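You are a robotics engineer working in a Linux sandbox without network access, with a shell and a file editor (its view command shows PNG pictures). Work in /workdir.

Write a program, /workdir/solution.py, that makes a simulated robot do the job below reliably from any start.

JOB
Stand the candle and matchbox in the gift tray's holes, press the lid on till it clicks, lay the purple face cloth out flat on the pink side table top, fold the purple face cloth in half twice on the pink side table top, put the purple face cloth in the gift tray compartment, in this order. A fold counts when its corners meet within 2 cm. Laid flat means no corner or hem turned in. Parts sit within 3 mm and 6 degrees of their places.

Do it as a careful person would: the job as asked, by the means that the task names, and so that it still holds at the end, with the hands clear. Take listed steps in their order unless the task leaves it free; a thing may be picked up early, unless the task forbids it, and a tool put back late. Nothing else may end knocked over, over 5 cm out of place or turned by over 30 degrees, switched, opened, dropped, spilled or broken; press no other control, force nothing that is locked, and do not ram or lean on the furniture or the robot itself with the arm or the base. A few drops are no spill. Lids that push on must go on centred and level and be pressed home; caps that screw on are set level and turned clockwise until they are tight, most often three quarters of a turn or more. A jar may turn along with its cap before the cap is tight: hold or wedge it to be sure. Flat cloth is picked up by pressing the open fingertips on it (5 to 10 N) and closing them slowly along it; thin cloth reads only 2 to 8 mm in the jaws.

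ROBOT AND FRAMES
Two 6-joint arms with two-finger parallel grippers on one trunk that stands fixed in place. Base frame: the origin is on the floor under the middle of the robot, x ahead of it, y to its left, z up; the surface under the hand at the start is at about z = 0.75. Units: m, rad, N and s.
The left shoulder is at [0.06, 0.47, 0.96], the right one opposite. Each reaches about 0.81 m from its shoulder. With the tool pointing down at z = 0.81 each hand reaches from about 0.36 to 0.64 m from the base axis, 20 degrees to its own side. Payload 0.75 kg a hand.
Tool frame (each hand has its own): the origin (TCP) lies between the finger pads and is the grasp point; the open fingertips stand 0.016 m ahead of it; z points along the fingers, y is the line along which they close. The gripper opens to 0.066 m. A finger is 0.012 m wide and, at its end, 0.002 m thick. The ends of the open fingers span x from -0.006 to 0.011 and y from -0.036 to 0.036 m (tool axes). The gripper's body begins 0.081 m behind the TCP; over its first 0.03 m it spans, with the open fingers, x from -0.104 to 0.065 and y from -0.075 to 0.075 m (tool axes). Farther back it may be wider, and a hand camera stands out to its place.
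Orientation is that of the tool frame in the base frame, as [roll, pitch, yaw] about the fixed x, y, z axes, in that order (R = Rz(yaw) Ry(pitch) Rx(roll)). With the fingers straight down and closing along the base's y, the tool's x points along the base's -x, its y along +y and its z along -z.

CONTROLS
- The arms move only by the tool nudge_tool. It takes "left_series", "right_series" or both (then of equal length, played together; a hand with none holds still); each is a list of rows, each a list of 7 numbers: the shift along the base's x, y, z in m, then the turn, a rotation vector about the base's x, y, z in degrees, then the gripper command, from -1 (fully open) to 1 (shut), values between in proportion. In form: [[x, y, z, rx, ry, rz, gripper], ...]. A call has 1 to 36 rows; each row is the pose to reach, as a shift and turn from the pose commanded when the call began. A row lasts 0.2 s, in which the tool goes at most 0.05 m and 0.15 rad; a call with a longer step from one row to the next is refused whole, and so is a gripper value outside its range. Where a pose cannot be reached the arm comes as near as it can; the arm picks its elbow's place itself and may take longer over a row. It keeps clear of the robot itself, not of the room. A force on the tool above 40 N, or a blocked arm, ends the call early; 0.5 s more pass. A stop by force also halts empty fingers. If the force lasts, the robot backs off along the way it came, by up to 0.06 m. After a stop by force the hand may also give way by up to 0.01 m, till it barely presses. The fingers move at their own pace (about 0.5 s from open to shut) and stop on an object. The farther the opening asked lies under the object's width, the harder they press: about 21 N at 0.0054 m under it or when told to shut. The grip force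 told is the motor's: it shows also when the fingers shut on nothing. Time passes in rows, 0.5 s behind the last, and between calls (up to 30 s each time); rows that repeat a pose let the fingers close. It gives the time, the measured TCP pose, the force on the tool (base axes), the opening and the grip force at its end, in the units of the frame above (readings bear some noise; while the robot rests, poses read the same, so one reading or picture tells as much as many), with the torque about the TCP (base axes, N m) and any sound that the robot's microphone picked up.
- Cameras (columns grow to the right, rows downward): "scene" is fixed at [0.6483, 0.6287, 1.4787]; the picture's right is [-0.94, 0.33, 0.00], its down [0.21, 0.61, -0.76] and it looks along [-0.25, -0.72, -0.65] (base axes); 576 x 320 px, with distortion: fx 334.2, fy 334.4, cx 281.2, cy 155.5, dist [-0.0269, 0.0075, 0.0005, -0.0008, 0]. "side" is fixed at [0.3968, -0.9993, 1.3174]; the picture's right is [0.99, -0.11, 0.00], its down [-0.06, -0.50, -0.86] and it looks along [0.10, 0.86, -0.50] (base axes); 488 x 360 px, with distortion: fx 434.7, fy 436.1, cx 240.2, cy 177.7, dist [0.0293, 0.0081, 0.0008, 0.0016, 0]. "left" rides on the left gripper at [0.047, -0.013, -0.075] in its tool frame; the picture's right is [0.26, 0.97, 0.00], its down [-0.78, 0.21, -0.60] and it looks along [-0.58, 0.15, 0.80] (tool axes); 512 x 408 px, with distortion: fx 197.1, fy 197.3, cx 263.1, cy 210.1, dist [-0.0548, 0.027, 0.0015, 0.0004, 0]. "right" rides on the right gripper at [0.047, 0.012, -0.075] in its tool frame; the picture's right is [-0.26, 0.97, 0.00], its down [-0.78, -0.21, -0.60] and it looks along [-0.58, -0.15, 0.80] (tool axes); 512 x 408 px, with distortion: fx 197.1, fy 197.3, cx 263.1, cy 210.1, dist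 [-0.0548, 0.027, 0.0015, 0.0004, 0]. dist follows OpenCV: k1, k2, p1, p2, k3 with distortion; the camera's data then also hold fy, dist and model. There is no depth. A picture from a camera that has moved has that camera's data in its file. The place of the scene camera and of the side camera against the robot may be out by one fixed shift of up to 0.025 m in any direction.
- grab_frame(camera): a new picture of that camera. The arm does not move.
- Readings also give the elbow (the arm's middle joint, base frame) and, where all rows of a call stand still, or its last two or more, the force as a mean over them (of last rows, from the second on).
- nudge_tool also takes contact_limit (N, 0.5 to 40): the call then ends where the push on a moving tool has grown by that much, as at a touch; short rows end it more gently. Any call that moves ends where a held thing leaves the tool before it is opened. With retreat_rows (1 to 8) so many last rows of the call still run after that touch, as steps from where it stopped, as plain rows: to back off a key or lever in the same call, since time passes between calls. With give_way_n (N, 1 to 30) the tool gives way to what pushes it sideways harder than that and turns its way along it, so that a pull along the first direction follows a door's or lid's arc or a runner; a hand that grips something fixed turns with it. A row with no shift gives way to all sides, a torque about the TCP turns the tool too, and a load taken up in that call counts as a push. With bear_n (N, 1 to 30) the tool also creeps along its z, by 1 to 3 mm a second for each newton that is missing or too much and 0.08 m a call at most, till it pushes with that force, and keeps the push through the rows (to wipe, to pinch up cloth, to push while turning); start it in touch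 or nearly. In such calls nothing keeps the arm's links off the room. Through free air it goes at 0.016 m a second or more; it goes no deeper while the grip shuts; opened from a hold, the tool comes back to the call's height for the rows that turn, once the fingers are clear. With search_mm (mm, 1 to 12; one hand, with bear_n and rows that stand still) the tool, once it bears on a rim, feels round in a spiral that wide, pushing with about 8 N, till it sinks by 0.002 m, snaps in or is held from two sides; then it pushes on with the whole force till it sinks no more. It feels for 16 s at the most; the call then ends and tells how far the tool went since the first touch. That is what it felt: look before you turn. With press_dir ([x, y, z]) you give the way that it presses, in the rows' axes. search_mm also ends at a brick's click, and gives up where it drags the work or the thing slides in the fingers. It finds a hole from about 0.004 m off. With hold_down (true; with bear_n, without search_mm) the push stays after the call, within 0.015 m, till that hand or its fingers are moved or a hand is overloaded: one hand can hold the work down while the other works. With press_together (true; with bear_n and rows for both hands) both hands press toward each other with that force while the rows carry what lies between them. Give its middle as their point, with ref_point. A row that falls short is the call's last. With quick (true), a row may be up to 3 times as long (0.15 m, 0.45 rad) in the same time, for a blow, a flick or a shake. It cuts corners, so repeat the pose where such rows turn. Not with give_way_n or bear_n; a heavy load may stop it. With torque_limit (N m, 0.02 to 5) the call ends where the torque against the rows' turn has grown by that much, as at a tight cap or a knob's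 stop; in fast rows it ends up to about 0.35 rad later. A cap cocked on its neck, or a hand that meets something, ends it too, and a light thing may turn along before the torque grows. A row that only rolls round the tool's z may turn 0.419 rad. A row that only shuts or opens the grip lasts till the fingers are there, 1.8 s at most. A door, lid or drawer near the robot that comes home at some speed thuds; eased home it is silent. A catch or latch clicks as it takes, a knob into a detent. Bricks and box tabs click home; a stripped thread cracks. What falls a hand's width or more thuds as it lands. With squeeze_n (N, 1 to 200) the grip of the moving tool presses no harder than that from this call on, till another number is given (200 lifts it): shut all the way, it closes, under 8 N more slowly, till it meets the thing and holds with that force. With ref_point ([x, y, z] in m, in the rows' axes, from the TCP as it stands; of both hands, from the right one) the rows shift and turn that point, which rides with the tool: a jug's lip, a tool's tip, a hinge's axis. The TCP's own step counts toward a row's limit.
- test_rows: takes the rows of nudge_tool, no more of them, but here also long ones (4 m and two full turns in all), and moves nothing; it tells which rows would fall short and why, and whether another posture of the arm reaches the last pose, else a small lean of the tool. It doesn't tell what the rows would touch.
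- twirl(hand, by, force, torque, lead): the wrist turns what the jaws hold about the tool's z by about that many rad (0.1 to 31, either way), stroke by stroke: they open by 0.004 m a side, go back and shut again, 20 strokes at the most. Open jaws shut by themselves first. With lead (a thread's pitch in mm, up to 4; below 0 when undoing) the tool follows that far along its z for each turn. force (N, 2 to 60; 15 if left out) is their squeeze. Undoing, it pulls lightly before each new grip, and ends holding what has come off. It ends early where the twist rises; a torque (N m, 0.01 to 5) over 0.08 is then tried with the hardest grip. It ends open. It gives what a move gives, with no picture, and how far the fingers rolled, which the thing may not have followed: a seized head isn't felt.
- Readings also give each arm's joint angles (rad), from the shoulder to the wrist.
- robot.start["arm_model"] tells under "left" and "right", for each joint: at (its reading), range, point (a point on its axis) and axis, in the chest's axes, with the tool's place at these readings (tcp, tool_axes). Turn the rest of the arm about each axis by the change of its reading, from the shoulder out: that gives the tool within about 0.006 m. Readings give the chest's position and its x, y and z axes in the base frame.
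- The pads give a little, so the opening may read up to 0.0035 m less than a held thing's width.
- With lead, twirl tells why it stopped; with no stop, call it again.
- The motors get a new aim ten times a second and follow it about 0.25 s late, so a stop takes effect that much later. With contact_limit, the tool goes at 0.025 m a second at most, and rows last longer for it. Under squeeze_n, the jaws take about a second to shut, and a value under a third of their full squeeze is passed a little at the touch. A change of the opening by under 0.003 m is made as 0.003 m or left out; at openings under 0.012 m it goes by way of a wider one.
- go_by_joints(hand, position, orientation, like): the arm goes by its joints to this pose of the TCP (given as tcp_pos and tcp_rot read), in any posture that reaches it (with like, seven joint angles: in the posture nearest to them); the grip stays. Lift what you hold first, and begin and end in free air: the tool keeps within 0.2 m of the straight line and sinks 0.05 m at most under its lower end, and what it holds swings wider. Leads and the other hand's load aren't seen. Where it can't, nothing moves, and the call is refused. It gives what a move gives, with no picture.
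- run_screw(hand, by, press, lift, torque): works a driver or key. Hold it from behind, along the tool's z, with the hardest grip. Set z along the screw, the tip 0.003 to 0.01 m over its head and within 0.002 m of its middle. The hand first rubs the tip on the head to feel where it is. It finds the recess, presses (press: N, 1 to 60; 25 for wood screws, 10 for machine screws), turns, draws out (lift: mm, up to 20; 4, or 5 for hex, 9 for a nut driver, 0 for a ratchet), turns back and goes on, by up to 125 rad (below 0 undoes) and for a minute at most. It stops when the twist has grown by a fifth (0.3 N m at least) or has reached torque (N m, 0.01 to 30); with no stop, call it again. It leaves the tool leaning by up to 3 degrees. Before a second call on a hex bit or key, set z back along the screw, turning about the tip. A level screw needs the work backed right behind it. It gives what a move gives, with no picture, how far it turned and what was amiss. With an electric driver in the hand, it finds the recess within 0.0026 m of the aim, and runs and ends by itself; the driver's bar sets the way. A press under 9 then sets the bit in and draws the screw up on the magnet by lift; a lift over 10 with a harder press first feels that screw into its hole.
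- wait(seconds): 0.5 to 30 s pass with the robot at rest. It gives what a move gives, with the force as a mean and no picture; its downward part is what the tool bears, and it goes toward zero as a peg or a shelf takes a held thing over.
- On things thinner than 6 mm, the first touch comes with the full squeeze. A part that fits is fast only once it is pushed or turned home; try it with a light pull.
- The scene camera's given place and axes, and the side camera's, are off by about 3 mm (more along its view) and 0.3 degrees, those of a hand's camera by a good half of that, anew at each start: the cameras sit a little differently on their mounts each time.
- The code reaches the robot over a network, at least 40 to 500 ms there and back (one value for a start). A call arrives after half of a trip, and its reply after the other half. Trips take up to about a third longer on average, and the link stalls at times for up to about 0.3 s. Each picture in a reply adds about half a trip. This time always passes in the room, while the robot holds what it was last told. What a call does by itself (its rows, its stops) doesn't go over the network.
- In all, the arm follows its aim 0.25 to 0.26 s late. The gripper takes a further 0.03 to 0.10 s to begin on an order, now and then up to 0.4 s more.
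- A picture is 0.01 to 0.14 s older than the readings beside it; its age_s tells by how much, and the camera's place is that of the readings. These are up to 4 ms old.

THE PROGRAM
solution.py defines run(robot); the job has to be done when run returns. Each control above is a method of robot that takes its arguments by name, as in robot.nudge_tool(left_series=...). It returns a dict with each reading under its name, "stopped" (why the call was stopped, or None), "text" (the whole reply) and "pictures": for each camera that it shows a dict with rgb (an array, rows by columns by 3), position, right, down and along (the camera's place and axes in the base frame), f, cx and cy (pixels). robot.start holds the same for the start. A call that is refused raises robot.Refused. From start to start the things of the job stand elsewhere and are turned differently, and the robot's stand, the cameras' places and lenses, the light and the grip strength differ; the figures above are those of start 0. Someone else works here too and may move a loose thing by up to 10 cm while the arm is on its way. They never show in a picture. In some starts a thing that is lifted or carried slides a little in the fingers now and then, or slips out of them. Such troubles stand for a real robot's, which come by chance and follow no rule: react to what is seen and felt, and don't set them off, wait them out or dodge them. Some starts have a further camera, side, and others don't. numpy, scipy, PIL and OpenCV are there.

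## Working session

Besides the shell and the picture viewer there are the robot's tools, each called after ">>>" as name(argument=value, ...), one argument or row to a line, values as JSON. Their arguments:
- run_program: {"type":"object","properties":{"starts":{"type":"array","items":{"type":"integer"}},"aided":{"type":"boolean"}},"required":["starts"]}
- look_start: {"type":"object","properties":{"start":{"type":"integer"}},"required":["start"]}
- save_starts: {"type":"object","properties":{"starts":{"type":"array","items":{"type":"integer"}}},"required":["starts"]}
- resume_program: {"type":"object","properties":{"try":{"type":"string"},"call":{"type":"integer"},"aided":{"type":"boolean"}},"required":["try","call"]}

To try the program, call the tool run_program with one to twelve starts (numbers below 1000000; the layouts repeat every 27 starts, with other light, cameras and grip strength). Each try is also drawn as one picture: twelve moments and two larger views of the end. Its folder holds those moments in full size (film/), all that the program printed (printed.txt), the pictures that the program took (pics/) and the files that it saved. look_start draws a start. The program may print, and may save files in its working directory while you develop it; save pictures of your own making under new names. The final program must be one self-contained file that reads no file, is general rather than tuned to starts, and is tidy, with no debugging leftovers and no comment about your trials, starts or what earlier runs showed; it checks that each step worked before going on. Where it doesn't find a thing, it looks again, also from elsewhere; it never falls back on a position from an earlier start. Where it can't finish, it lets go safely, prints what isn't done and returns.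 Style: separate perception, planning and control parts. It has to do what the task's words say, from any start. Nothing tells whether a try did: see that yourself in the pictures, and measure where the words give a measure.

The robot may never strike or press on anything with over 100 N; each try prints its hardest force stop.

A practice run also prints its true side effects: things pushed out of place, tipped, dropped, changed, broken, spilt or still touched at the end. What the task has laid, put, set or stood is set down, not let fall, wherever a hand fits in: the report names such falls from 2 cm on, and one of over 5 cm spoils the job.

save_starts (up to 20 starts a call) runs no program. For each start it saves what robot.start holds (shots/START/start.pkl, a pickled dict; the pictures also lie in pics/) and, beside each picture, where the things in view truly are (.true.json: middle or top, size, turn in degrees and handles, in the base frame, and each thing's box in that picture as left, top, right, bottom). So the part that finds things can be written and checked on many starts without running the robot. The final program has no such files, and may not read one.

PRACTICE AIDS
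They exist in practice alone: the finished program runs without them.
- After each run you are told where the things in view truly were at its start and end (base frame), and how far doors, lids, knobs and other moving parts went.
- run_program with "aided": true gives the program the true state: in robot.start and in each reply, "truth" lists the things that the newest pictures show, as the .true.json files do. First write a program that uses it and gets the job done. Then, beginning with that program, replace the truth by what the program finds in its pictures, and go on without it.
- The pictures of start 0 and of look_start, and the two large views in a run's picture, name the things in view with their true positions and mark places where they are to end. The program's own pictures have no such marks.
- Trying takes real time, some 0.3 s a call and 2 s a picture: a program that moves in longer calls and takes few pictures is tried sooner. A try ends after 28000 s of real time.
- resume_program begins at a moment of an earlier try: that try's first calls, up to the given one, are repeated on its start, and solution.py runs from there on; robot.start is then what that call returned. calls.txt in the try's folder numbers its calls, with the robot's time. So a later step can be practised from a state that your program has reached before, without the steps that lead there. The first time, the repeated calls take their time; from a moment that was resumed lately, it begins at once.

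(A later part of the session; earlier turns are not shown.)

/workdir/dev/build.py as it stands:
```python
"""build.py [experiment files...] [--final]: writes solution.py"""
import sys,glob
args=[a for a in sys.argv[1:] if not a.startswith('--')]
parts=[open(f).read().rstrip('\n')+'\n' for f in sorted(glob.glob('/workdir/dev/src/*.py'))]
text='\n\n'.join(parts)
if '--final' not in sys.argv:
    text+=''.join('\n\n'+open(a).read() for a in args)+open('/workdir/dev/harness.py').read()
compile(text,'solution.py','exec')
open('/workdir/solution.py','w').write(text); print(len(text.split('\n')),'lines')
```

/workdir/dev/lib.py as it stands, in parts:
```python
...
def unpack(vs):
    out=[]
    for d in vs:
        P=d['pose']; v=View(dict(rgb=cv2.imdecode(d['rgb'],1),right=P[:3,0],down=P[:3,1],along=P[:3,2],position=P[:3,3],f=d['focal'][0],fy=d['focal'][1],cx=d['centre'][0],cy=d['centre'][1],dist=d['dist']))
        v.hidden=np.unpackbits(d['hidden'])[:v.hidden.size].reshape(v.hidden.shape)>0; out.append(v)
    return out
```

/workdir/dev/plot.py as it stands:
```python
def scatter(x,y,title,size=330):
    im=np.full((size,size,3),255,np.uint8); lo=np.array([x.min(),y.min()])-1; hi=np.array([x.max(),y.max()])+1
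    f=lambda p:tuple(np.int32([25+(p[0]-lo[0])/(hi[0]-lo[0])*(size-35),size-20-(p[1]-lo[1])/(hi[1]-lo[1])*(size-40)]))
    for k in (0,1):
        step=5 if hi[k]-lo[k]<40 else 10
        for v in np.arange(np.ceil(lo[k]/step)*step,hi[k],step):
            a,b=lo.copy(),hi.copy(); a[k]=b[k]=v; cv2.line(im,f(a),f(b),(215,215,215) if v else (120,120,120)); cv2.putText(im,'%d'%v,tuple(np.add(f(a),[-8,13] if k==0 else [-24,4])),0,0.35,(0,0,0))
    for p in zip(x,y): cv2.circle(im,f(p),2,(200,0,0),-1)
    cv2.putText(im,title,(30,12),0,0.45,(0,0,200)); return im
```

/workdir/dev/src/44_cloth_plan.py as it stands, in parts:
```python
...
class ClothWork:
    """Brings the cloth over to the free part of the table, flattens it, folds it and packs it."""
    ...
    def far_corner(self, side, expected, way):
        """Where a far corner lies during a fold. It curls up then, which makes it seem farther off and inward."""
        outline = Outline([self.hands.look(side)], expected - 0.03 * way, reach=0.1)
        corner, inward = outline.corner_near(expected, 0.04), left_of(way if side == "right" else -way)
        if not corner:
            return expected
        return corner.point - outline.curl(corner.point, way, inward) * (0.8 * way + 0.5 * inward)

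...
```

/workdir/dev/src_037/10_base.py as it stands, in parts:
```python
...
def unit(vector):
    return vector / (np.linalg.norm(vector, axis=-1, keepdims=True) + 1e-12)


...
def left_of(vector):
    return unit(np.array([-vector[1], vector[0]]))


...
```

```bash
cd /workdir; timeout 500 python3 dev/t38.py 2>&1 | tail -8; cat > dev/t126.py <<'E'
exec(open('/workdir/dev/t117.py').read().split("if __name__")[0])
class H:
    def __init__(s,v): s.v=v
    def look(s,side): return s.v
R=[]
for c in folds:
    if c['kind']!='first_fold' or 'release' not in c or c['folded_corners'][0]['ret'] is None: continue
    F=c['first_fold'][0]['args'][0]; way=unit(F[1]+F[2]-F[0]-F[3]); B=np.array([way,left_of(way)]); r=[]
    for k,side in enumerate(('right','left')):
        far=c['corner_near'][2+k]; used=far['ret']['point'] if far['ret'] else F[1+k]
        w=ClothWork.__new__(ClothWork); w.hands=H(unpack([c['look'][2+k]['view']])[0]); r+=list(B@(w.far_corner(side,F[1+k],way)-used)*1e3)
    R.append(r)
R=np.array(R); print(len(R),R.mean(0).round(1),R.std(0).round(1),R.min(0).round(1),R.max(0).round(1))
E
python3 dev/t126.py; python3 dev/build.py dev/wlib.py
```

```text
True
True 108 []
[ 0.54 -0.5 ]
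True
False
171
176
[]
60 [-4.9 -2.6 -1.7  1.1] [3.8 3.9 2.5 1.2] [-14.  -19.9 -10.6  -1.2] [7.5 6.9 3.  4.5]
2386 lines
```

>>> run_program(
  starts=[131,132,133,134,135,136,137,138,139,140,141,142],
  aided=true,
)

```text
start 131: the program ran to its end; ended at 386 s after 244 calls; force stops 0; side effects: none; picture: runs/038_start131/film.png
truly, at the start (base frame, m): lavender tin candle middle [0.589, -0.076, 0.776], turned 167.0 degrees; teal matchbox middle [0.372, -0.411, 0.768], turned 11.0 degrees; gold tin lid middle [0.41, -0.492, 0.758], turned 53.0 degrees; purple face cloth middle [0.604, -0.504, 0.771], its own corners [[0.591, -0.429, 0.753], [0.551, -0.522, 0.753], [0.65, -0.639, 0.753], [0.669, -0.407, 0.755]], 35% lying open; pink side table top top [0.533, -0.058, 0.75], turned -90.0 degrees; gift tray compartment top [0.412, -0.141, 0.755], turned -90.0 degrees; pink glass bead middle [0.444, 0.567, 0.757], turned -50.0 degrees; curled wax shaving middle [0.405, 0.567, 0.751], turned 0.0 degrees; curled wax shaving middle [0.415, 0.586, 0.751], turned 45.0 degrees; curled wax shaving middle [0.419, 0.566, 0.751], turned 38.0 degrees; curled wax shaving middle [0.421, 0.58, 0.751], turned 47.0 degrees; curled wax shaving middle [0.388, 0.568, 0.751], turned 105.0 degrees; curled wax shaving middle [0.413, 0.596, 0.751], turned 50.0 degrees; curled wax shaving middle [0.379, 0.568, 0.751], turned 81.0 degrees; curled wax shaving middle [0.378, 0.579, 0.751], turned -2.0 degrees; curled wax shaving middle [0.41, 0.611, 0.751], turned 33.0 degrees
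truly, at the end (base frame, m): lavender tin candle middle [0.456, -0.28, 0.781], turned 159.0 degrees; teal matchbox middle [0.358, -0.28, 0.773], turned 89.0 degrees; gold tin lid middle [0.456, -0.28, 0.802], turned 75.0 degrees; purple face cloth middle [0.411, -0.139, 0.768], its own corners [[0.479, -0.069, 0.771], [0.479, -0.078, 0.765], [0.481, -0.078, 0.76], [0.475, -0.076, 0.779]], 25% lying open; pink side table top top [0.533, -0.058, 0.75], turned -90.0 degrees; gift tray compartment top [0.414, -0.142, 0.755], turned -90.0 degrees; wooden gift tray middle [0.414, -0.181, 0.762], turned -90.0 degrees; small film bag middle [0.494, 0.506, 0.752]; pink table drawer middle [0.427, 0.387, 0.675], slid to 0.0 (shut 0.0, open 0.21); steel tweezers middle [0.318, 0.592, 0.754], turned 1.0 degrees; tweezers leaf middle [0.305, 0.6, 0.755], turned to -0.0 degrees (shut 6.0, open 0.0); snow globe middle [0.67, 0.475, 0.894], turned -90.0 degrees; white thread spool middle [0.647, 0.402, 0.778], turned -90.0 degrees; boxed eraser middle [0.656, 0.356, 0.782], turned -94.0 degrees; clear craft case lid middle [0.681, 0.341, 0.82], turned to -0.0 degrees (shut 0.0, open 170.0); pink bauble middle [0.655, 0.28, 0.785], turned -90.0 degrees
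truly, parts that move: pink table drawer slides from 0 (shut) to 210 (open) mm: 0 at the start, 0 to 0 on the way, 0 at the end; tweezers leaf turns from 6 (shut) to 0 (open) degrees: -0 at the start, -0 to -0 on the way, -0 at the end; clear craft case lid turns from 0 (shut) to 170 (open) degrees: -0 at the start, -0 to -0 on the way, -0 at the end; upper organiser drawer slides from 0 (shut) to 62 (open) mm: 0 at the start, 0 to 0 on the way, 0 at the end; bright pink case lid turns from 0 (shut) to 170 (open) degrees: 0 at the start, 0 to 0 on the way, 0 at the end; pale pink case lid turns from 0 (shut) to 170 (open) degrees: 0 at the start, 0 to 0 on the way, 0 at the end; lower organiser drawer slides from 0 (shut) to 62 (open) mm: 0 at the start, 0 to 0 on the way, 0 at the end
calls 244 real 959

start 132: the program ran to its end; ended at 1203 s after 770 calls; force stops 0; side effects: none; picture: runs/038_start132/film.png
truly, at the start (base frame, m): lavender tin candle middle [0.663, -0.263, 0.776], turned -5.0 degrees; teal matchbox middle [0.351, -0.375, 0.768], turned -17.0 degrees; gold tin lid middle [0.609, -0.164, 0.758], turned 172.0 degrees; purple face cloth middle [0.567, -0.481, 0.773], its own corners [[0.568, -0.404, 0.756], [0.523, -0.492, 0.753], [0.6, -0.618, 0.753], [0.642, -0.401, 0.754]], 32% lying open; pink side table top top [0.533, -0.058, 0.75], turned -90.0 degrees; gift tray compartment top [0.412, -0.141, 0.755], turned -90.0 degrees; wooden gift tray middle [0.412, -0.18, 0.762], turned -90.0 degrees; toy frog middle [0.702, 0.053, 0.814], turned -104.0 degrees; toy mouse middle [0.708, 0.104, 0.803], turned -104.0 degrees; toy duck middle [0.71, 0.138, 0.792], turned -98.0 degrees; toy crab middle [0.698, 0.176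, 0.797], turned -98.0 degrees; toy owl middle [0.762, 0.051, 0.846], turned -104.0 degrees; toy lamb middle [0.698, 0.212, 0.796], turned -98.0 degrees; toy pig middle [0.761, 0.099, 0.847], turned -104.0 degrees; clear display stand middle [0.734, 0.126, 0.783], turned -90.0 degrees; pink bauble middle [0.655, 0.28, 0.785], turned -90.0 degrees
truly, at the end (base frame, m): lavender tin candle middle [0.452, -0.274, 0.781], turned 4.0 degrees; teal matchbox middle [0.354, -0.278, 0.773], turned 93.0 degrees; gold tin lid middle [0.452, -0.274, 0.802], turned 177.0 degrees; purple face cloth middle [0.402, -0.131, 0.768], its own corners [[0.461, -0.058, 0.772], [0.466, -0.066, 0.766], [0.468, -0.064, 0.761], [0.463, -0.068, 0.78]], 26% lying open; pink side table top top [0.533, -0.058, 0.75], turned -90.0 degrees; gift tray compartment top [0.405, -0.138, 0.755], turned -88.0 degrees; wooden gift tray middle [0.406, -0.177, 0.762], turned -88.0 degrees; small film bag middle [0.493, 0.506, 0.752]; steel tweezers middle [0.318, 0.592, 0.754], turned 1.0 degrees; snow globe middle [0.669, 0.475, 0.894], turned -90.0 degrees; tweezers leaf middle [0.305, 0.601, 0.755], turned to -0.0 degrees (shut 6.0, open 0.0); white thread spool middle [0.646, 0.402, 0.778], turned -90.0 degrees; boxed eraser middle [0.656, 0.356, 0.782], turned -94.0 degrees; clear craft case lid middle [0.681, 0.341, 0.82], turned to -0.0 degrees (shut 0.0, open 170.0); pink bauble middle [0.655, 0.28, 0.785], turned -90.0 degrees; teal mini stamp middle [0.663, 0.399, 0.782], turned -90.0 degrees
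truly, parts that move: tweezers leaf turns from 6 (shut) to 0 (open) degrees: -0 at the start, -0 to -0 on the way, -0 at the end; clear craft case lid turns from 0 (shut) to 170 (open) degrees: -0 at the start, -0 to -0 on the way, -0 at the end; upper organiser drawer slides from 0 (shut) to 62 (open) mm: 0 at the start, 0 to 0 on the way, 0 at the end; bright pink case lid turns from 0 (shut) to 170 (open) degrees: 0 at the start, 0 to 0 on the way, 0 at the end; pale pink case lid turns from 0 (shut) to 170 (open) degrees: 0 at the start, 0 to 0 on the way, 0 at the end; pink table drawer slides from 0 (shut) to 210 (open) mm: 0 at the start, 0 to 0 on the way, 0 at the end; lower organiser drawer slides from 0 (shut) to 62 (open) mm: 0 at the start, 0 to 0 on the way, 0 at the end
calls 770 real 2805

start 133: the program ran to its end; ended at 410 s after 261 calls; force stops 0; side effects: none; picture: runs/038_start133/film.png
truly, at the start (base frame, m): lavender tin candle middle [0.597, -0.189, 0.776], turned 120.0 degrees; teal matchbox middle [0.394, -0.396, 0.768], turned -158.0 degrees; gold tin lid middle [0.629, -0.289, 0.758], turned 66.0 degrees; purple face cloth middle [0.594, -0.48, 0.772], its own corners [[0.576, -0.415, 0.757], [0.543, -0.512, 0.753], [0.676, -0.607, 0.753], [0.612, -0.379, 0.754]], 34% lying open; pink side table top top [0.533, -0.058, 0.75], turned -90.0 degrees; gift tray compartment top [0.412, -0.141, 0.755], turned -90.0 degrees; wooden gift tray middle [0.412, -0.18, 0.762], turned -90.0 degrees; toy frog middle [0.702, 0.053, 0.814], turned -104.0 degrees; toy mouse middle [0.708, 0.104, 0.803], turned -104.0 degrees; toy crab middle [0.698, 0.176, 0.797], turned -98.0 degrees; toy duck middle [0.71,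 0.138, 0.792], turned -98.0 degrees; toy owl middle [0.762, 0.051, 0.846], turned -104.0 degrees; toy pig middle [0.761, 0.099, 0.847], turned -104.0 degrees; toy lamb middle [0.698, 0.212, 0.796], turned -98.0 degrees; clear display stand middle [0.734, 0.126, 0.783], turned -90.0 degrees
truly, at the end (base frame, m): lavender tin candle middle [0.455, -0.279, 0.781], turned 118.0 degrees; teal matchbox middle [0.358, -0.279, 0.773], turned -90.0 degrees; gold tin lid middle [0.455, -0.279, 0.802], turned 75.0 degrees; purple face cloth middle [0.408, -0.14, 0.768], its own corners [[0.472, -0.067, 0.767], [0.463, -0.067, 0.776], [0.467, -0.074, 0.758], [0.47, -0.073, 0.763]], 26% lying open; pink side table top top [0.533, -0.058, 0.75], turned -90.0 degrees; gift tray compartment top [0.413, -0.141, 0.755], turned -90.0 degrees; wooden gift tray middle [0.413, -0.18, 0.762], turned -90.0 degrees; small film bag middle [0.493, 0.506, 0.752]; steel tweezers middle [0.318, 0.592, 0.754], turned 1.0 degrees; snow globe middle [0.669, 0.475, 0.894], turned -90.0 degrees; white thread spool middle [0.646, 0.402, 0.778], turned -90.0 degrees; boxed eraser middle [0.656, 0.356, 0.782], turned -94.0 degrees; clear craft case lid middle [0.681, 0.341, 0.82], turned to -0.0 degrees (shut 0.0, open 170.0); pink bauble middle [0.655, 0.28, 0.785], turned -90.0 degrees; teal mini stamp middle [0.663, 0.399, 0.782], turned -90.0 degrees; upper organiser drawer middle [0.666, 0.477, 0.816], slid to 0.0 (shut 0.0, open 0.062)
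truly, parts that move: clear craft case lid turns from 0 (shut) to 170 (open) degrees: -0 at the start, -0 to -0 on the way, -0 at the end; upper organiser drawer slides from 0 (shut) to 62 (open) mm: 0 at the start, 0 to 0 on the way, 0 at the end; pale pink case lid turns from 0 (shut) to 170 (open) degrees: 0 at the start, 0 to 0 on the way, 0 at the end; tweezers leaf turns from 6 (shut) to 0 (open) degrees: -0 at the start, -0 to -0 on the way, -0 at the end; bright pink case lid turns from 0 (shut) to 170 (open) degrees: 0 at the start, 0 to 0 on the way, 0 at the end; pink table drawer slides from 0 (shut) to 210 (open) mm: 0 at the start, 0 to 0 on the way, 0 at the end
calls 261 real 961

start 134: the program ran to its end; ended at 412 s after 266 calls; force stops 0; side effects: none; picture: runs/038_start134/film.png
truly, at the start (base frame, m): lavender tin candle middle [0.622, -0.094, 0.776], turned 179.0 degrees; teal matchbox middle [0.357, -0.4, 0.768], turned 142.0 degrees; gold tin lid middle [0.587, -0.227, 0.758], turned -135.0 degrees; purple face cloth middle [0.585, -0.456, 0.772], its own corners [[0.612, -0.383, 0.755], [0.532, -0.446, 0.753], [0.563, -0.596, 0.753], [0.682, -0.401, 0.754]], 33% lying open; pink side table top top [0.533, -0.058, 0.75], turned -90.0 degrees; gift tray compartment top [0.412, -0.141, 0.755], turned -90.0 degrees; curled wax shaving middle [0.413, 0.597, 0.751], turned 50.0 degrees; curled wax shaving middle [0.415, 0.586, 0.751], turned 45.0 degrees; curled wax shaving middle [0.41, 0.611, 0.751], turned 33.0 degrees; pink glass bead middle [0.444, 0.567, 0.757], turned -50.0 degrees; curled wax shaving middle [0.402, 0.618, 0.751], turned 21.0 degrees; curled wax shaving middle [0.377, 0.579, 0.751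], turned -2.0 degrees; curled wax shaving middle [0.421, 0.58, 0.751], turned 47.0 degrees; curled wax shaving middle [0.405, 0.567, 0.751], turned 0.0 degrees; curled wax shaving middle [0.388, 0.568, 0.751], turned 105.0 degrees; curled wax shaving middle [0.378, 0.615, 0.751], turned 53.0 degrees
truly, at the end (base frame, m): lavender tin candle middle [0.455, -0.279, 0.781], turned 171.0 degrees; teal matchbox middle [0.358, -0.279, 0.773], turned -90.0 degrees; gold tin lid middle [0.455, -0.279, 0.802], turned -132.0 degrees; purple face cloth middle [0.415, -0.138, 0.768], its own corners [[0.477, -0.065, 0.771], [0.483, -0.074, 0.766], [0.486, -0.076, 0.761], [0.473, -0.077, 0.781]], 26% lying open; pink side table top top [0.533, -0.058, 0.75], turned -90.0 degrees; gift tray compartment top [0.413, -0.141, 0.755], turned -90.0 degrees; wooden gift tray middle [0.413, -0.18, 0.762], turned -90.0 degrees; small film bag middle [0.493, 0.506, 0.752]; steel tweezers middle [0.318, 0.592, 0.754], turned 1.0 degrees; snow globe middle [0.669, 0.475, 0.894], turned -90.0 degrees; tweezers leaf middle [0.305, 0.601, 0.755], turned to -0.0 degrees (shut 6.0, open 0.0); white thread spool middle [0.646, 0.402, 0.778], turned -90.0 degrees; boxed eraser middle [0.656, 0.356, 0.782], turned -94.0 degrees; clear craft case lid middle [0.681, 0.341, 0.82], turned to -0.0 degrees (shut 0.0, open 170.0); pink bauble middle [0.655, 0.28, 0.785], turned -90.0 degrees; teal mini stamp middle [0.663, 0.399, 0.782], turned -90.0 degrees
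truly, parts that move: tweezers leaf turns from 6 (shut) to 0 (open) degrees: -0 at the start, -0 to -0 on the way, -0 at the end; clear craft case lid turns from 0 (shut) to 170 (open) degrees: -0 at the start, -0 to -0 on the way, -0 at the end; upper organiser drawer slides from 0 (shut) to 62 (open) mm: 0 at the start, 0 to 0 on the way, 0 at the end; bright pink case lid turns from 0 (shut) to 170 (open) degrees: 0 at the start, 0 to 0 on the way, 0 at the end; pale pink case lid turns from 0 (shut) to 170 (open) degrees: 0 at the start, 0 to 0 on the way, 0 at the end; pink table drawer slides from 0 (shut) to 210 (open) mm: 0 at the start, 0 to 0 on the way, 0 at the end
calls 266 real 932

start 135: the program ran to its end; ended at 1403 s after 833 calls; force stops 0; side effects: none; picture: runs/038_start135/film.png
truly, at the start (base frame, m): lavender tin candle middle [0.584, -0.228, 0.776], turned -41.0 degrees; teal matchbox middle [0.33, -0.478, 0.768], turned 66.0 degrees; gold tin lid middle [0.432, -0.414, 0.758], turned -152.0 degrees; purple face cloth middle [0.615, -0.498, 0.77], its own corners [[0.635, -0.425, 0.756], [0.559, -0.487, 0.753], [0.598, -0.641, 0.753], [0.712, -0.435, 0.754]], 36% lying open; pink side table top top [0.533, -0.058, 0.75], turned -90.0 degrees; gift tray compartment top [0.412, -0.141, 0.755], turned -90.0 degrees; wooden gift tray middle [0.412, -0.18, 0.762], turned -90.0 degrees; toy frog middle [0.702, 0.053, 0.814], turned -104.0 degrees
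truly, at the end (base frame, m): lavender tin candle middle [0.455, -0.28, 0.781], turned -39.0 degrees; teal matchbox middle [0.357, -0.281, 0.773], turned 90.0 degrees; gold tin lid middle [0.455, -0.28, 0.802], turned -134.0 degrees; purple face cloth middle [0.41, -0.144, 0.769], its own corners [[0.471, -0.072, 0.767], [0.469, -0.074, 0.774], [0.478, -0.085, 0.758], [0.476, -0.085, 0.764]], 26% lying open; pink side table top top [0.533, -0.058, 0.75], turned -90.0 degrees; gift tray compartment top [0.412, -0.142, 0.755], turned -90.0 degrees; wooden gift tray middle [0.412, -0.181, 0.762], turned -90.0 degrees; snow globe middle [0.669, 0.475, 0.894], turned -90.0 degrees; white thread spool middle [0.646, 0.402, 0.778], turned -90.0 degrees; boxed eraser middle [0.656, 0.356, 0.782], turned -94.0 degrees; clear craft case lid middle [0.681, 0.341, 0.82], turned to -0.0 degrees (shut 0.0, open 170.0); pink bauble middle [0.655, 0.28, 0.785], turned -90.0 degrees; teal mini stamp middle [0.663, 0.399, 0.782], turned -90.0 degrees; upper organiser drawer middle [0.666, 0.477, 0.816], slid to 0.0 (shut 0.0, open 0.062); clear craft case middle [0.694, 0.341, 0.82], turned -90.0 degrees; pale pink case lid middle [0.718, 0.382, 0.842], turned to 0.0 degrees (shut 0.0, open 170.0)
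truly, parts that move: clear craft case lid turns from 0 (shut) to 170 (open) degrees: -0 at the start, -0 to -0 on the way, -0 at the end; upper organiser drawer slides from 0 (shut) to 62 (open) mm: 0 at the start, 0 to 0 on the way, 0 at the end; pale pink case lid turns from 0 (shut) to 170 (open) degrees: 0 at the start, 0 to 0 on the way, 0 at the end; bright pink case lid turns from 0 (shut) to 170 (open) degrees: 0 at the start, 0 to 0 on the way, 0 at the end; lower organiser drawer slides from 0 (shut) to 62 (open) mm: 0 at the start, 0 to 0 on the way, 0 at the end; pink table drawer slides from 0 (shut) to 210 (open) mm: 0 at the start, 0 to 0 on the way, 0 at the end; tweezers leaf turns from 6 (shut) to 0 (open) degrees: -0 at the start, -0 to -0 on the way, -0 at the end
calls 833 real 3301

start 136: the program ran to its end; ended at 1014 s after 607 calls; force stops 0; side effects: none; picture: runs/038_start136/film.png
truly, at the start (base frame, m): lavender tin candle middle [0.589, -0.046, 0.776], turned 149.0 degrees; teal matchbox middle [0.445, -0.405, 0.768], turned -145.0 degrees; gold tin lid middle [0.367, -0.4, 0.758], turned 74.0 degrees; purple face cloth middle [0.598, -0.505, 0.77], its own corners [[0.608, -0.43, 0.754], [0.541, -0.504, 0.753], [0.6, -0.647, 0.753], [0.687, -0.429, 0.754]], 34% lying open; pink side table top top [0.533, -0.058, 0.75], turned -90.0 degrees; gift tray compartment top [0.412, -0.141, 0.755], turned -90.0 degrees; pink glass bead middle [0.444, 0.567, 0.757], turned -50.0 degrees; curled wax shaving middle [0.415, 0.586, 0.751], turned 45.0 degrees; curled wax shaving middle [0.405, 0.567, 0.751], turned 0.0 degrees; curled wax shaving middle [0.421, 0.58, 0.751], turned 47.0 degrees; curled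 wax shaving middle [0.419, 0.566, 0.751], turned 38.0 degrees; curled wax shaving middle [0.413, 0.597, 0.751], turned 50.0 degrees; curled wax shaving middle [0.388, 0.568, 0.751], turned 105.0 degrees; curled wax shaving middle [0.377, 0.579, 0.751], turned -2.0 degrees; curled wax shaving middle [0.379, 0.568, 0.751], turned 81.0 degrees; green resin bow middle [0.444, 0.593, 0.752], turned -110.0 degrees
truly, at the end (base frame, m): lavender tin candle middle [0.454, -0.28, 0.781], turned 139.0 degrees; teal matchbox middle [0.356, -0.28, 0.773], turned -90.0 degrees; gold tin lid middle [0.454, -0.28, 0.802], turned 88.0 degrees; purple face cloth middle [0.412, -0.137, 0.768], its own corners [[0.475, -0.068, 0.761], [0.475, -0.073, 0.781], [0.471, -0.065, 0.775], [0.471, -0.069, 0.768]], 26% lying open; pink side table top top [0.533, -0.058, 0.75], turned -90.0 degrees; gift tray compartment top [0.413, -0.142, 0.755], turned -90.0 degrees; wooden gift tray middle [0.413, -0.181, 0.762], turned -90.0 degrees; small film bag middle [0.493, 0.506, 0.752]; pink table drawer middle [0.427, 0.387, 0.675], slid to 0.0 (shut 0.0, open 0.21); snow globe middle [0.669, 0.475, 0.894], turned -90.0 degrees; white thread spool middle [0.646, 0.402, 0.778], turned -90.0 degrees; boxed eraser middle [0.656, 0.356, 0.782], turned -94.0 degrees; clear craft case lid middle [0.681, 0.341, 0.82], turned to -0.0 degrees (shut 0.0, open 170.0); pink bauble middle [0.655, 0.28, 0.785], turned -90.0 degrees; teal mini stamp middle [0.663, 0.399, 0.782], turned -90.0 degrees; upper organiser drawer middle [0.666, 0.477, 0.816], slid to 0.0 (shut 0.0, open 0.062)
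truly, parts that move: pink table drawer slides from 0 (shut) to 210 (open) mm: 0 at the start, 0 to 0 on the way, 0 at the end; clear craft case lid turns from 0 (shut) to 170 (open) degrees: -0 at the start, -0 to -0 on the way, -0 at the end; upper organiser drawer slides from 0 (shut) to 62 (open) mm: 0 at the start, 0 to 0 on the way, 0 at the end; pale pink case lid turns from 0 (shut) to 170 (open) degrees: 0 at the start, 0 to 0 on the way, 0 at the end; bright pink case lid turns from 0 (shut) to 170 (open) degrees: 0 at the start, 0 to 0 on the way, 0 at the end; tweezers leaf turns from 6 (shut) to 0 (open) degrees: -0 at the start, -0 to -0 on the way, -0 at the end
calls 607 real 2507

start 137: the program ran to its end; ended at 618 s after 398 calls; force stops 0; side effects: none; picture: runs/038_start137/film.png
truly, at the start (base frame, m): lavender tin candle middle [0.577, -0.106, 0.776], turned 156.0 degrees; teal matchbox middle [0.417, -0.405, 0.768], turned 165.0 degrees; gold tin lid middle [0.588, -0.258, 0.758], turned 160.0 degrees; purple face cloth middle [0.511, -0.474, 0.771], its own corners [[0.517, -0.407, 0.753], [0.452, -0.481, 0.753], [0.551, -0.613, 0.753], [0.572, -0.386, 0.754]], 33% lying open; pink side table top top [0.533, -0.058, 0.75], turned -90.0 degrees; gift tray compartment top [0.412, -0.141, 0.755], turned -90.0 degrees; wooden gift tray middle [0.412, -0.18, 0.762], turned -90.0 degrees; toy frog middle [0.702, 0.053, 0.814], turned -104.0 degrees; toy mouse middle [0.708, 0.104, 0.803], turned -104.0 degrees; toy crab middle [0.698, 0.176, 0.797], turned -98.0 degrees; toy duck middle [0.71, 0.138, 0.792], turned -98.0 degrees; toy owl middle [0.762, 0.051, 0.846], turned -104.0 degrees; toy lamb middle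 [0.698, 0.212, 0.796], turned -98.0 degrees; toy pig middle [0.761, 0.099, 0.847], turned -104.0 degrees; clear display stand middle [0.734, 0.126, 0.783], turned -90.0 degrees; pink bauble middle [0.655, 0.28, 0.785], turned -90.0 degrees
truly, at the end (base frame, m): lavender tin candle middle [0.454, -0.279, 0.781], turned 145.0 degrees; teal matchbox middle [0.356, -0.279, 0.773], turned -89.0 degrees; gold tin lid middle [0.454, -0.279, 0.802], turned 163.0 degrees; purple face cloth middle [0.407, -0.137, 0.769], its own corners [[0.469, -0.067, 0.758], [0.466, -0.066, 0.779], [0.467, -0.062, 0.769], [0.464, -0.067, 0.764]], 26% lying open; pink side table top top [0.533, -0.058, 0.75], turned -90.0 degrees; gift tray compartment top [0.412, -0.141, 0.755], turned -90.0 degrees; wooden gift tray middle [0.412, -0.18, 0.762], turned -90.0 degrees; snow globe middle [0.669, 0.475, 0.894], turned -90.0 degrees; white thread spool middle [0.646, 0.402, 0.778], turned -90.0 degrees; boxed eraser middle [0.656, 0.356, 0.782], turned -94.0 degrees; clear craft case lid middle [0.681, 0.341, 0.82], turned to -0.0 degrees (shut 0.0, open 170.0); pink bauble middle [0.655, 0.28, 0.785], turned -90.0 degrees; teal mini stamp middle [0.663, 0.399, 0.782], turned -90.0 degrees; upper organiser drawer middle [0.666, 0.477, 0.816], slid to 0.0 (shut 0.0, open 0.062); clear craft case middle [0.694, 0.341, 0.82], turned -90.0 degrees; pale pink case lid middle [0.718, 0.382, 0.842], turned to 0.0 degrees (shut 0.0, open 170.0)
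truly, parts that move: clear craft case lid turns from 0 (shut) to 170 (open) degrees: -0 at the start, -0 to -0 on the way, -0 at the end; pale pink case lid turns from 0 (shut) to 170 (open) degrees: 0 at the start, 0 to 0 on the way, 0 at the end; bright pink case lid turns from 0 (shut) to 170 (open) degrees: 0 at the start, 0 to 0 on the way, 0 at the end; upper organiser drawer slides from 0 (shut) to 62 (open) mm: 0 at the start, 0 to 0 on the way, 0 at the end; tweezers leaf turns from 6 (shut) to 0 (open) degrees: -0 at the start, -0 to -0 on the way, -0 at the end; pink table drawer slides from 0 (shut) to 210 (open) mm: 0 at the start, 0 to 0 on the way, 0 at the end
calls 398 real 1475

start 138: the program ran to its end; ended at 777 s after 531 calls; force stops 0; side effects: none; picture: runs/038_start138/film.png
truly, at the start (base frame, m): lavender tin candle middle [0.609, -0.122, 0.776], turned 155.0 degrees; teal matchbox middle [0.446, -0.404, 0.768], turned 56.0 degrees; gold tin lid middle [0.616, -0.286, 0.758], turned 146.0 degrees; purple face cloth middle [0.622, -0.488, 0.771], its own corners [[0.595, -0.413, 0.756], [0.572, -0.511, 0.753], [0.69, -0.614, 0.753], [0.663, -0.389, 0.754]], 33% lying open; pink side table top top [0.533, -0.058, 0.75], turned -90.0 degrees; gift tray compartment top [0.412, -0.141, 0.755], turned -90.0 degrees; wooden gift tray middle [0.412, -0.18, 0.762], turned -90.0 degrees; toy frog middle [0.702, 0.053, 0.814], turned -104.0 degrees
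truly, at the end (base frame, m): lavender tin candle middle [0.456, -0.279, 0.781], turned 156.0 degrees; teal matchbox middle [0.358, -0.279, 0.773], turned 90.0 degrees; gold tin lid middle [0.456, -0.279, 0.802], turned 155.0 degrees; purple face cloth middle [0.413, -0.143, 0.768], its own corners [[0.474, -0.079, 0.764], [0.476, -0.069, 0.77], [0.474, -0.073, 0.776], [0.479, -0.084, 0.761]], 26% lying open; pink side table top top [0.533, -0.058, 0.75], turned -90.0 degrees; gift tray compartment top [0.414, -0.141, 0.755], turned -90.0 degrees; wooden gift tray middle [0.414, -0.18, 0.762], turned -90.0 degrees; small film bag middle [0.494, 0.506, 0.752]; steel tweezers middle [0.318, 0.592, 0.754], turned 1.0 degrees; snow globe middle [0.67, 0.475, 0.894], turned -90.0 degrees; white thread spool middle [0.647, 0.402, 0.778], turned -90.0 degrees; boxed eraser middle [0.656, 0.356, 0.782], turned -94.0 degrees; clear craft case lid middle [0.681, 0.341, 0.82], turned to -0.0 degrees (shut 0.0, open 170.0); pink bauble middle [0.655, 0.28, 0.785], turned -90.0 degrees; teal mini stamp middle [0.663, 0.399, 0.782], turned -90.0 degrees; upper organiser drawer middle [0.666, 0.477, 0.816], slid to 0.0 (shut 0.0, open 0.062)
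truly, parts that move: clear craft case lid turns from 0 (shut) to 170 (open) degrees: -0 at the start, -0 to -0 on the way, -0 at the end; upper organiser drawer slides from 0 (shut) to 62 (open) mm: 0 at the start, 0 to 0 on the way, 0 at the end; pale pink case lid turns from 0 (shut) to 170 (open) degrees: 0 at the start, 0 to 0 on the way, 0 at the end; bright pink case lid turns from 0 (shut) to 170 (open) degrees: 0 at the start, 0 to 0 on the way, 0 at the end; pink table drawer slides from 0 (shut) to 210 (open) mm: 0 at the start, 0 to 0 on the way, 0 at the end; tweezers leaf turns from 6 (shut) to 0 (open) degrees: -0 at the start, -0 to -0 on the way, -0 at the end; lower organiser drawer slides from 0 (shut) to 62 (open) mm: 0 at the start, 0 to 0 on the way, 0 at the end
calls 531 real 2000

start 139: the program ran to its end; ended at 770 s after 435 calls; force stops 0; side effects: none; picture: runs/038_start139/film.png
truly, at the start (base frame, m): lavender tin candle middle [0.646, -0.11, 0.776], turned 77.0 degrees; teal matchbox middle [0.366, -0.434, 0.768], turned -150.0 degrees; gold tin lid middle [0.599, -0.24, 0.758], turned -166.0 degrees; purple face cloth middle [0.55, -0.515, 0.772], its own corners [[0.561, -0.436, 0.757], [0.497, -0.514, 0.753], [0.554, -0.656, 0.753], [0.638, -0.444, 0.755]], 33% lying open; pink side table top top [0.533, -0.058, 0.75], turned -90.0 degrees; gift tray compartment top [0.412, -0.141, 0.755], turned -90.0 degrees; pink glass bead middle [0.444, 0.567, 0.757], turned -50.0 degrees; curled wax shaving middle [0.41, 0.611, 0.751], turned 33.0 degrees; curled wax shaving middle [0.377, 0.579, 0.751], turned -2.0 degrees; curled wax shaving middle [0.378, 0.615, 0.751], turned 53.0 degrees; green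 resin bow middle [0.444, 0.593, 0.752], turned -110.0 degrees; candle tin middle [0.337, 0.639, 0.763], turned -90.0 degrees; green glass bead middle [0.463, 0.587, 0.756], turned -10.0 degrees; black resin bow middle [0.437, 0.623, 0.752], turned -90.0 degrees; curled wax shaving middle [0.366, 0.567, 0.751], turned 55.0 degrees; curled wax shaving middle [0.359, 0.577, 0.751], turned -42.0 degrees
truly, at the end (base frame, m): lavender tin candle middle [0.454, -0.279, 0.781], turned 72.0 degrees; teal matchbox middle [0.356, -0.279, 0.773], turned -89.0 degrees; gold tin lid middle [0.454, -0.279, 0.802], turned -163.0 degrees; purple face cloth middle [0.412, -0.136, 0.768], its own corners [[0.475, -0.064, 0.771], [0.476, -0.07, 0.765], [0.478, -0.069, 0.76], [0.474, -0.078, 0.781]], 25% lying open; pink side table top top [0.533, -0.058, 0.75], turned -90.0 degrees; gift tray compartment top [0.412, -0.141, 0.755], turned -90.0 degrees; wooden gift tray middle [0.412, -0.18, 0.762], turned -90.0 degrees; snow globe middle [0.669, 0.475, 0.894], turned -90.0 degrees; white thread spool middle [0.646, 0.402, 0.778], turned -90.0 degrees; boxed eraser middle [0.656, 0.356, 0.782], turned -94.0 degrees; clear craft case lid middle [0.681, 0.341, 0.82], turned to -0.0 degrees (shut 0.0, open 170.0); pink bauble middle [0.655, 0.28, 0.785], turned -90.0 degrees; teal mini stamp middle [0.663, 0.399, 0.782], turned -90.0 degrees; upper organiser drawer middle [0.666, 0.477, 0.816], slid to 0.0 (shut 0.0, open 0.062); clear craft case middle [0.694, 0.341, 0.82], turned -90.0 degrees; pale pink case lid middle [0.718, 0.382, 0.842], turned to 0.0 degrees (shut 0.0, open 170.0)
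truly, parts that move: clear craft case lid turns from 0 (shut) to 170 (open) degrees: -0 at the start, -0 to -0 on the way, -0 at the end; upper organiser drawer slides from 0 (shut) to 62 (open) mm: 0 at the start, 0 to 0 on the way, 0 at the end; pale pink case lid turns from 0 (shut) to 170 (open) degrees: 0 at the start, 0 to 0 on the way, 0 at the end; bright pink case lid turns from 0 (shut) to 170 (open) degrees: 0 at the start, 0 to 0 on the way, 0 at the end; pink table drawer slides from 0 (shut) to 210 (open) mm: 0 at the start, 0 to 0 on the way, 0 at the end; tweezers leaf turns from 6 (shut) to 0 (open) degrees: -0 at the start, -0 to -0 on the way, -0 at the end; lower organiser drawer slides from 0 (shut) to 62 (open) mm: 0 at the start, 0 to 0 on the way, 0 at the end
calls 435 real 1887

start 140: the program ran to its end; ended at 485 s after 260 calls; force stops 0; side effects: none; picture: runs/038_start140/film.png
truly, at the start (base frame, m): lavender tin candle middle [0.611, -0.148, 0.776], turned -18.0 degrees; teal matchbox middle [0.462, -0.452, 0.768], turned -38.0 degrees; gold tin lid middle [0.596, -0.263, 0.758], turned -99.0 degrees; purple face cloth middle [0.589, -0.503, 0.773], its own corners [[0.589, -0.425, 0.753], [0.545, -0.511, 0.753], [0.623, -0.64, 0.753], [0.658, -0.42, 0.754]], 32% lying open; pink side table top top [0.533, -0.058, 0.75], turned -90.0 degrees; gift tray compartment top [0.412, -0.141, 0.755], turned -90.0 degrees; wooden gift tray middle [0.412, -0.18, 0.762], turned -90.0 degrees; toy frog middle [0.702, 0.053, 0.814], turned -104.0 degrees; toy mouse middle [0.708, 0.104, 0.803], turned -104.0 degrees; toy duck middle [0.71, 0.138, 0.792], turned -98.0 degrees; toy crab middle [0.698, 0.176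, 0.797], turned -98.0 degrees; toy owl middle [0.762, 0.051, 0.846], turned -104.0 degrees; toy pig middle [0.761, 0.099, 0.847], turned -104.0 degrees; toy lamb middle [0.698, 0.212, 0.796], turned -98.0 degrees; clear display stand middle [0.734, 0.126, 0.783], turned -90.0 degrees
truly, at the end (base frame, m): lavender tin candle middle [0.454, -0.279, 0.781], turned -22.0 degrees; teal matchbox middle [0.356, -0.279, 0.773], turned 90.0 degrees; gold tin lid middle [0.455, -0.279, 0.803], turned -81.0 degrees; purple face cloth middle [0.412, -0.141, 0.768], its own corners [[0.465, -0.074, 0.775], [0.473, -0.073, 0.758], [0.474, -0.073, 0.764], [0.467, -0.059, 0.773]], 26% lying open; pink side table top top [0.533, -0.058, 0.75], turned -90.0 degrees; gift tray compartment top [0.412, -0.141, 0.755], turned -90.0 degrees; wooden gift tray middle [0.412, -0.18, 0.762], turned -90.0 degrees; small film bag middle [0.493, 0.506, 0.752]; pink table drawer middle [0.427, 0.387, 0.675], slid to 0.0 (shut 0.0, open 0.21); snow globe middle [0.669, 0.475, 0.894], turned -90.0 degrees; steel tweezers middle [0.318, 0.592, 0.754], turned 1.0 degrees; tweezers leaf middle [0.305, 0.601, 0.755], turned to -0.0 degrees (shut 6.0, open 0.0); white thread spool middle [0.646, 0.402, 0.778], turned -90.0 degrees; boxed eraser middle [0.656, 0.356, 0.782], turned -94.0 degrees; clear craft case lid middle [0.681, 0.341, 0.82], turned to -0.0 degrees (shut 0.0, open 170.0); pink bauble middle [0.655, 0.28, 0.785], turned -90.0 degrees
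truly, parts that move: pink table drawer slides from 0 (shut) to 210 (open) mm: 0 at the start, 0 to 0 on the way, 0 at the end; tweezers leaf turns from 6 (shut) to 0 (open) degrees: -0 at the start, -0 to -0 on the way, -0 at the end; clear craft case lid turns from 0 (shut) to 170 (open) degrees: -0 at the start, -0 to -0 on the way, -0 at the end; upper organiser drawer slides from 0 (shut) to 62 (open) mm: 0 at the start, 0 to 0 on the way, 0 at the end; bright pink case lid turns from 0 (shut) to 170 (open) degrees: 0 at the start, 0 to 0 on the way, 0 at the end; pale pink case lid turns from 0 (shut) to 170 (open) degrees: 0 at the start, 0 to 0 on the way, 0 at the end
calls 260 real 999

start 141: the program ran to its end; ended at 1109 s after 729 calls; force stops 0; side effects: none; picture: runs/038_start141/film.png
truly, at the start (base frame, m): lavender tin candle middle [0.633, -0.135, 0.776], turned -25.0 degrees; teal matchbox middle [0.393, -0.534, 0.768], turned -17.0 degrees; gold tin lid middle [0.614, -0.313, 0.758], turned -158.0 degrees; purple face cloth middle [0.603, -0.441, 0.771], its own corners [[0.589, -0.372, 0.756], [0.551, -0.466, 0.753], [0.669, -0.578, 0.753], [0.626, -0.353, 0.753]], 35% lying open; pink side table top top [0.533, -0.058, 0.75], turned -90.0 degrees; gift tray compartment top [0.412, -0.141, 0.755], turned -90.0 degrees; wooden gift tray middle [0.412, -0.18, 0.762], turned -90.0 degrees; toy frog middle [0.702, 0.053, 0.814], turned -104.0 degrees; toy mouse middle [0.708, 0.104, 0.803], turned -104.0 degrees; toy duck middle [0.71, 0.138, 0.792], turned -98.0 degrees; toy crab middle [0.698, 0.176, 0.797], turned -98.0 degrees; toy owl middle [0.762, 0.051, 0.846], turned -104.0 degrees; toy lamb middle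 [0.698, 0.212, 0.796], turned -98.0 degrees; toy pig middle [0.761, 0.099, 0.847], turned -104.0 degrees; clear display stand middle [0.734, 0.126, 0.783], turned -90.0 degrees; pink bauble middle [0.655, 0.28, 0.785], turned -90.0 degrees
truly, at the end (base frame, m): lavender tin candle middle [0.453, -0.277, 0.781], turned -29.0 degrees; teal matchbox middle [0.355, -0.278, 0.773], turned 91.0 degrees; gold tin lid middle [0.453, -0.277, 0.802], turned 161.0 degrees; purple face cloth middle [0.408, -0.136, 0.767], its own corners [[0.47, -0.061, 0.765], [0.465, -0.058, 0.77], [0.463, -0.079, 0.777], [0.472, -0.064, 0.76]], 26% lying open; pink side table top top [0.533, -0.058, 0.75], turned -90.0 degrees; gift tray compartment top [0.41, -0.14, 0.755], turned -90.0 degrees; wooden gift tray middle [0.411, -0.179, 0.762], turned -90.0 degrees; snow globe middle [0.669, 0.475, 0.894], turned -90.0 degrees; white thread spool middle [0.646, 0.402, 0.778], turned -90.0 degrees; boxed eraser middle [0.656, 0.356, 0.782], turned -94.0 degrees; clear craft case lid middle [0.681, 0.341, 0.82], turned to -0.0 degrees (shut 0.0, open 170.0); pink bauble middle [0.655, 0.28, 0.785], turned -90.0 degrees; teal mini stamp middle [0.663, 0.399, 0.782], turned -90.0 degrees; upper organiser drawer middle [0.666, 0.477, 0.816], slid to 0.0 (shut 0.0, open 0.062); clear craft case middle [0.694, 0.341, 0.82], turned -90.0 degrees; pale pink case lid middle [0.718, 0.382, 0.842], turned to 0.0 degrees (shut 0.0, open 170.0)
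truly, parts that move: clear craft case lid turns from 0 (shut) to 170 (open) degrees: -0 at the start, -0 to -0 on the way, -0 at the end; pale pink case lid turns from 0 (shut) to 170 (open) degrees: 0 at the start, 0 to 0 on the way, 0 at the end; bright pink case lid turns from 0 (shut) to 170 (open) degrees: 0 at the start, 0 to 0 on the way, 0 at the end; upper organiser drawer slides from 0 (shut) to 62 (open) mm: 0 at the start, 0 to 0 on the way, 0 at the end; lower organiser drawer slides from 0 (shut) to 62 (open) mm: 0 at the start, 0 to 0 on the way, 0 at the end; pink table drawer slides from 0 (shut) to 210 (open) mm: 0 at the start, 0 to 0 on the way, 0 at the end; tweezers leaf turns from 6 (shut) to 0 (open) degrees: -0 at the start, -0 to -0 on the way, -0 at the end
calls 729 real 2653

start 142: the program ran to its end; ended at 1197 s after 770 calls; force stops 0; side effects: none; picture: runs/038_start142/film.png
truly, at the start (base frame, m): lavender tin candle middle [0.57, -0.056, 0.776], turned 151.0 degrees; teal matchbox middle [0.449, -0.411, 0.768], turned -36.0 degrees; gold tin lid middle [0.591, -0.218, 0.758], turned 179.0 degrees; purple face cloth middle [0.605, -0.474, 0.771], its own corners [[0.616, -0.398, 0.758], [0.549, -0.474, 0.753], [0.606, -0.617, 0.753], [0.69, -0.403, 0.754]], 34% lying open; pink side table top top [0.533, -0.058, 0.75], turned -90.0 degrees; gift tray compartment top [0.412, -0.141, 0.755], turned -90.0 degrees; curled wax shaving middle [0.413, 0.596, 0.751], turned 50.0 degrees; curled wax shaving middle [0.41, 0.611, 0.751], turned 33.0 degrees; curled wax shaving middle [0.415, 0.586, 0.751], turned 45.0 degrees; curled wax shaving middle [0.402, 0.618, 0.751], turned 21.0 degrees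; curled wax shaving middle [0.378, 0.615, 0.751], turned 53.0 degrees; curled wax shaving middle [0.421, 0.58, 0.751], turned 47.0 degrees; curled wax shaving middle [0.378, 0.579, 0.751], turned -2.0 degrees; pink glass bead middle [0.444, 0.567, 0.757], turned -50.0 degrees; curled wax shaving middle [0.405, 0.567, 0.751], turned 0.0 degrees; curled wax shaving middle [0.388, 0.568, 0.751], turned 105.0 degrees
truly, at the end (base frame, m): lavender tin candle middle [0.458, -0.278, 0.781], turned 139.0 degrees; teal matchbox middle [0.359, -0.278, 0.773], turned 90.0 degrees; gold tin lid middle [0.458, -0.278, 0.802], turned 179.0 degrees; purple face cloth middle [0.412, -0.136, 0.769], its own corners [[0.469, -0.062, 0.773], [0.471, -0.065, 0.767], [0.471, -0.066, 0.759], [0.466, -0.067, 0.782]], 25% lying open; pink side table top top [0.533, -0.058, 0.75], turned -90.0 degrees; gift tray compartment top [0.415, -0.14, 0.755], turned -90.0 degrees; wooden gift tray middle [0.415, -0.179, 0.762], turned -90.0 degrees; small film bag middle [0.494, 0.506, 0.752]; snow globe middle [0.67, 0.475, 0.894], turned -90.0 degrees; white thread spool middle [0.647, 0.402, 0.778], turned -90.0 degrees; boxed eraser middle [0.656, 0.356, 0.782], turned -94.0 degrees; clear craft case lid middle [0.681, 0.341, 0.82], turned to -0.0 degrees (shut 0.0, open 170.0); pink bauble middle [0.655, 0.28, 0.785], turned -90.0 degrees; teal mini stamp middle [0.663, 0.399, 0.782], turned -90.0 degrees; upper organiser drawer middle [0.666, 0.477, 0.816], slid to 0.0 (shut 0.0, open 0.062); candle tin middle [0.337, 0.639, 0.763], turned -90.0 degrees
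truly, parts that move: clear craft case lid turns from 0 (shut) to 170 (open) degrees: -0 at the start, -0 to -0 on the way, -0 at the end; upper organiser drawer slides from 0 (shut) to 62 (open) mm: 0 at the start, 0 to 0 on the way, 0 at the end; pale pink case lid turns from 0 (shut) to 170 (open) degrees: 0 at the start, 0 to 0 on the way, 0 at the end; bright pink case lid turns from 0 (shut) to 170 (open) degrees: 0 at the start, 0 to 0 on the way, 0 at the end; lower organiser drawer slides from 0 (shut) to 62 (open) mm: 0 at the start, 0 to 0 on the way, 0 at the end; pink table drawer slides from 0 (shut) to 210 (open) mm: 0 at the start, 0 to 0 on the way, 0 at the end; tweezers leaf turns from 6 (shut) to 0 (open) degrees: -0 at the start, -0 to -0 on the way, -0 at the end
calls 770 real 2886
```

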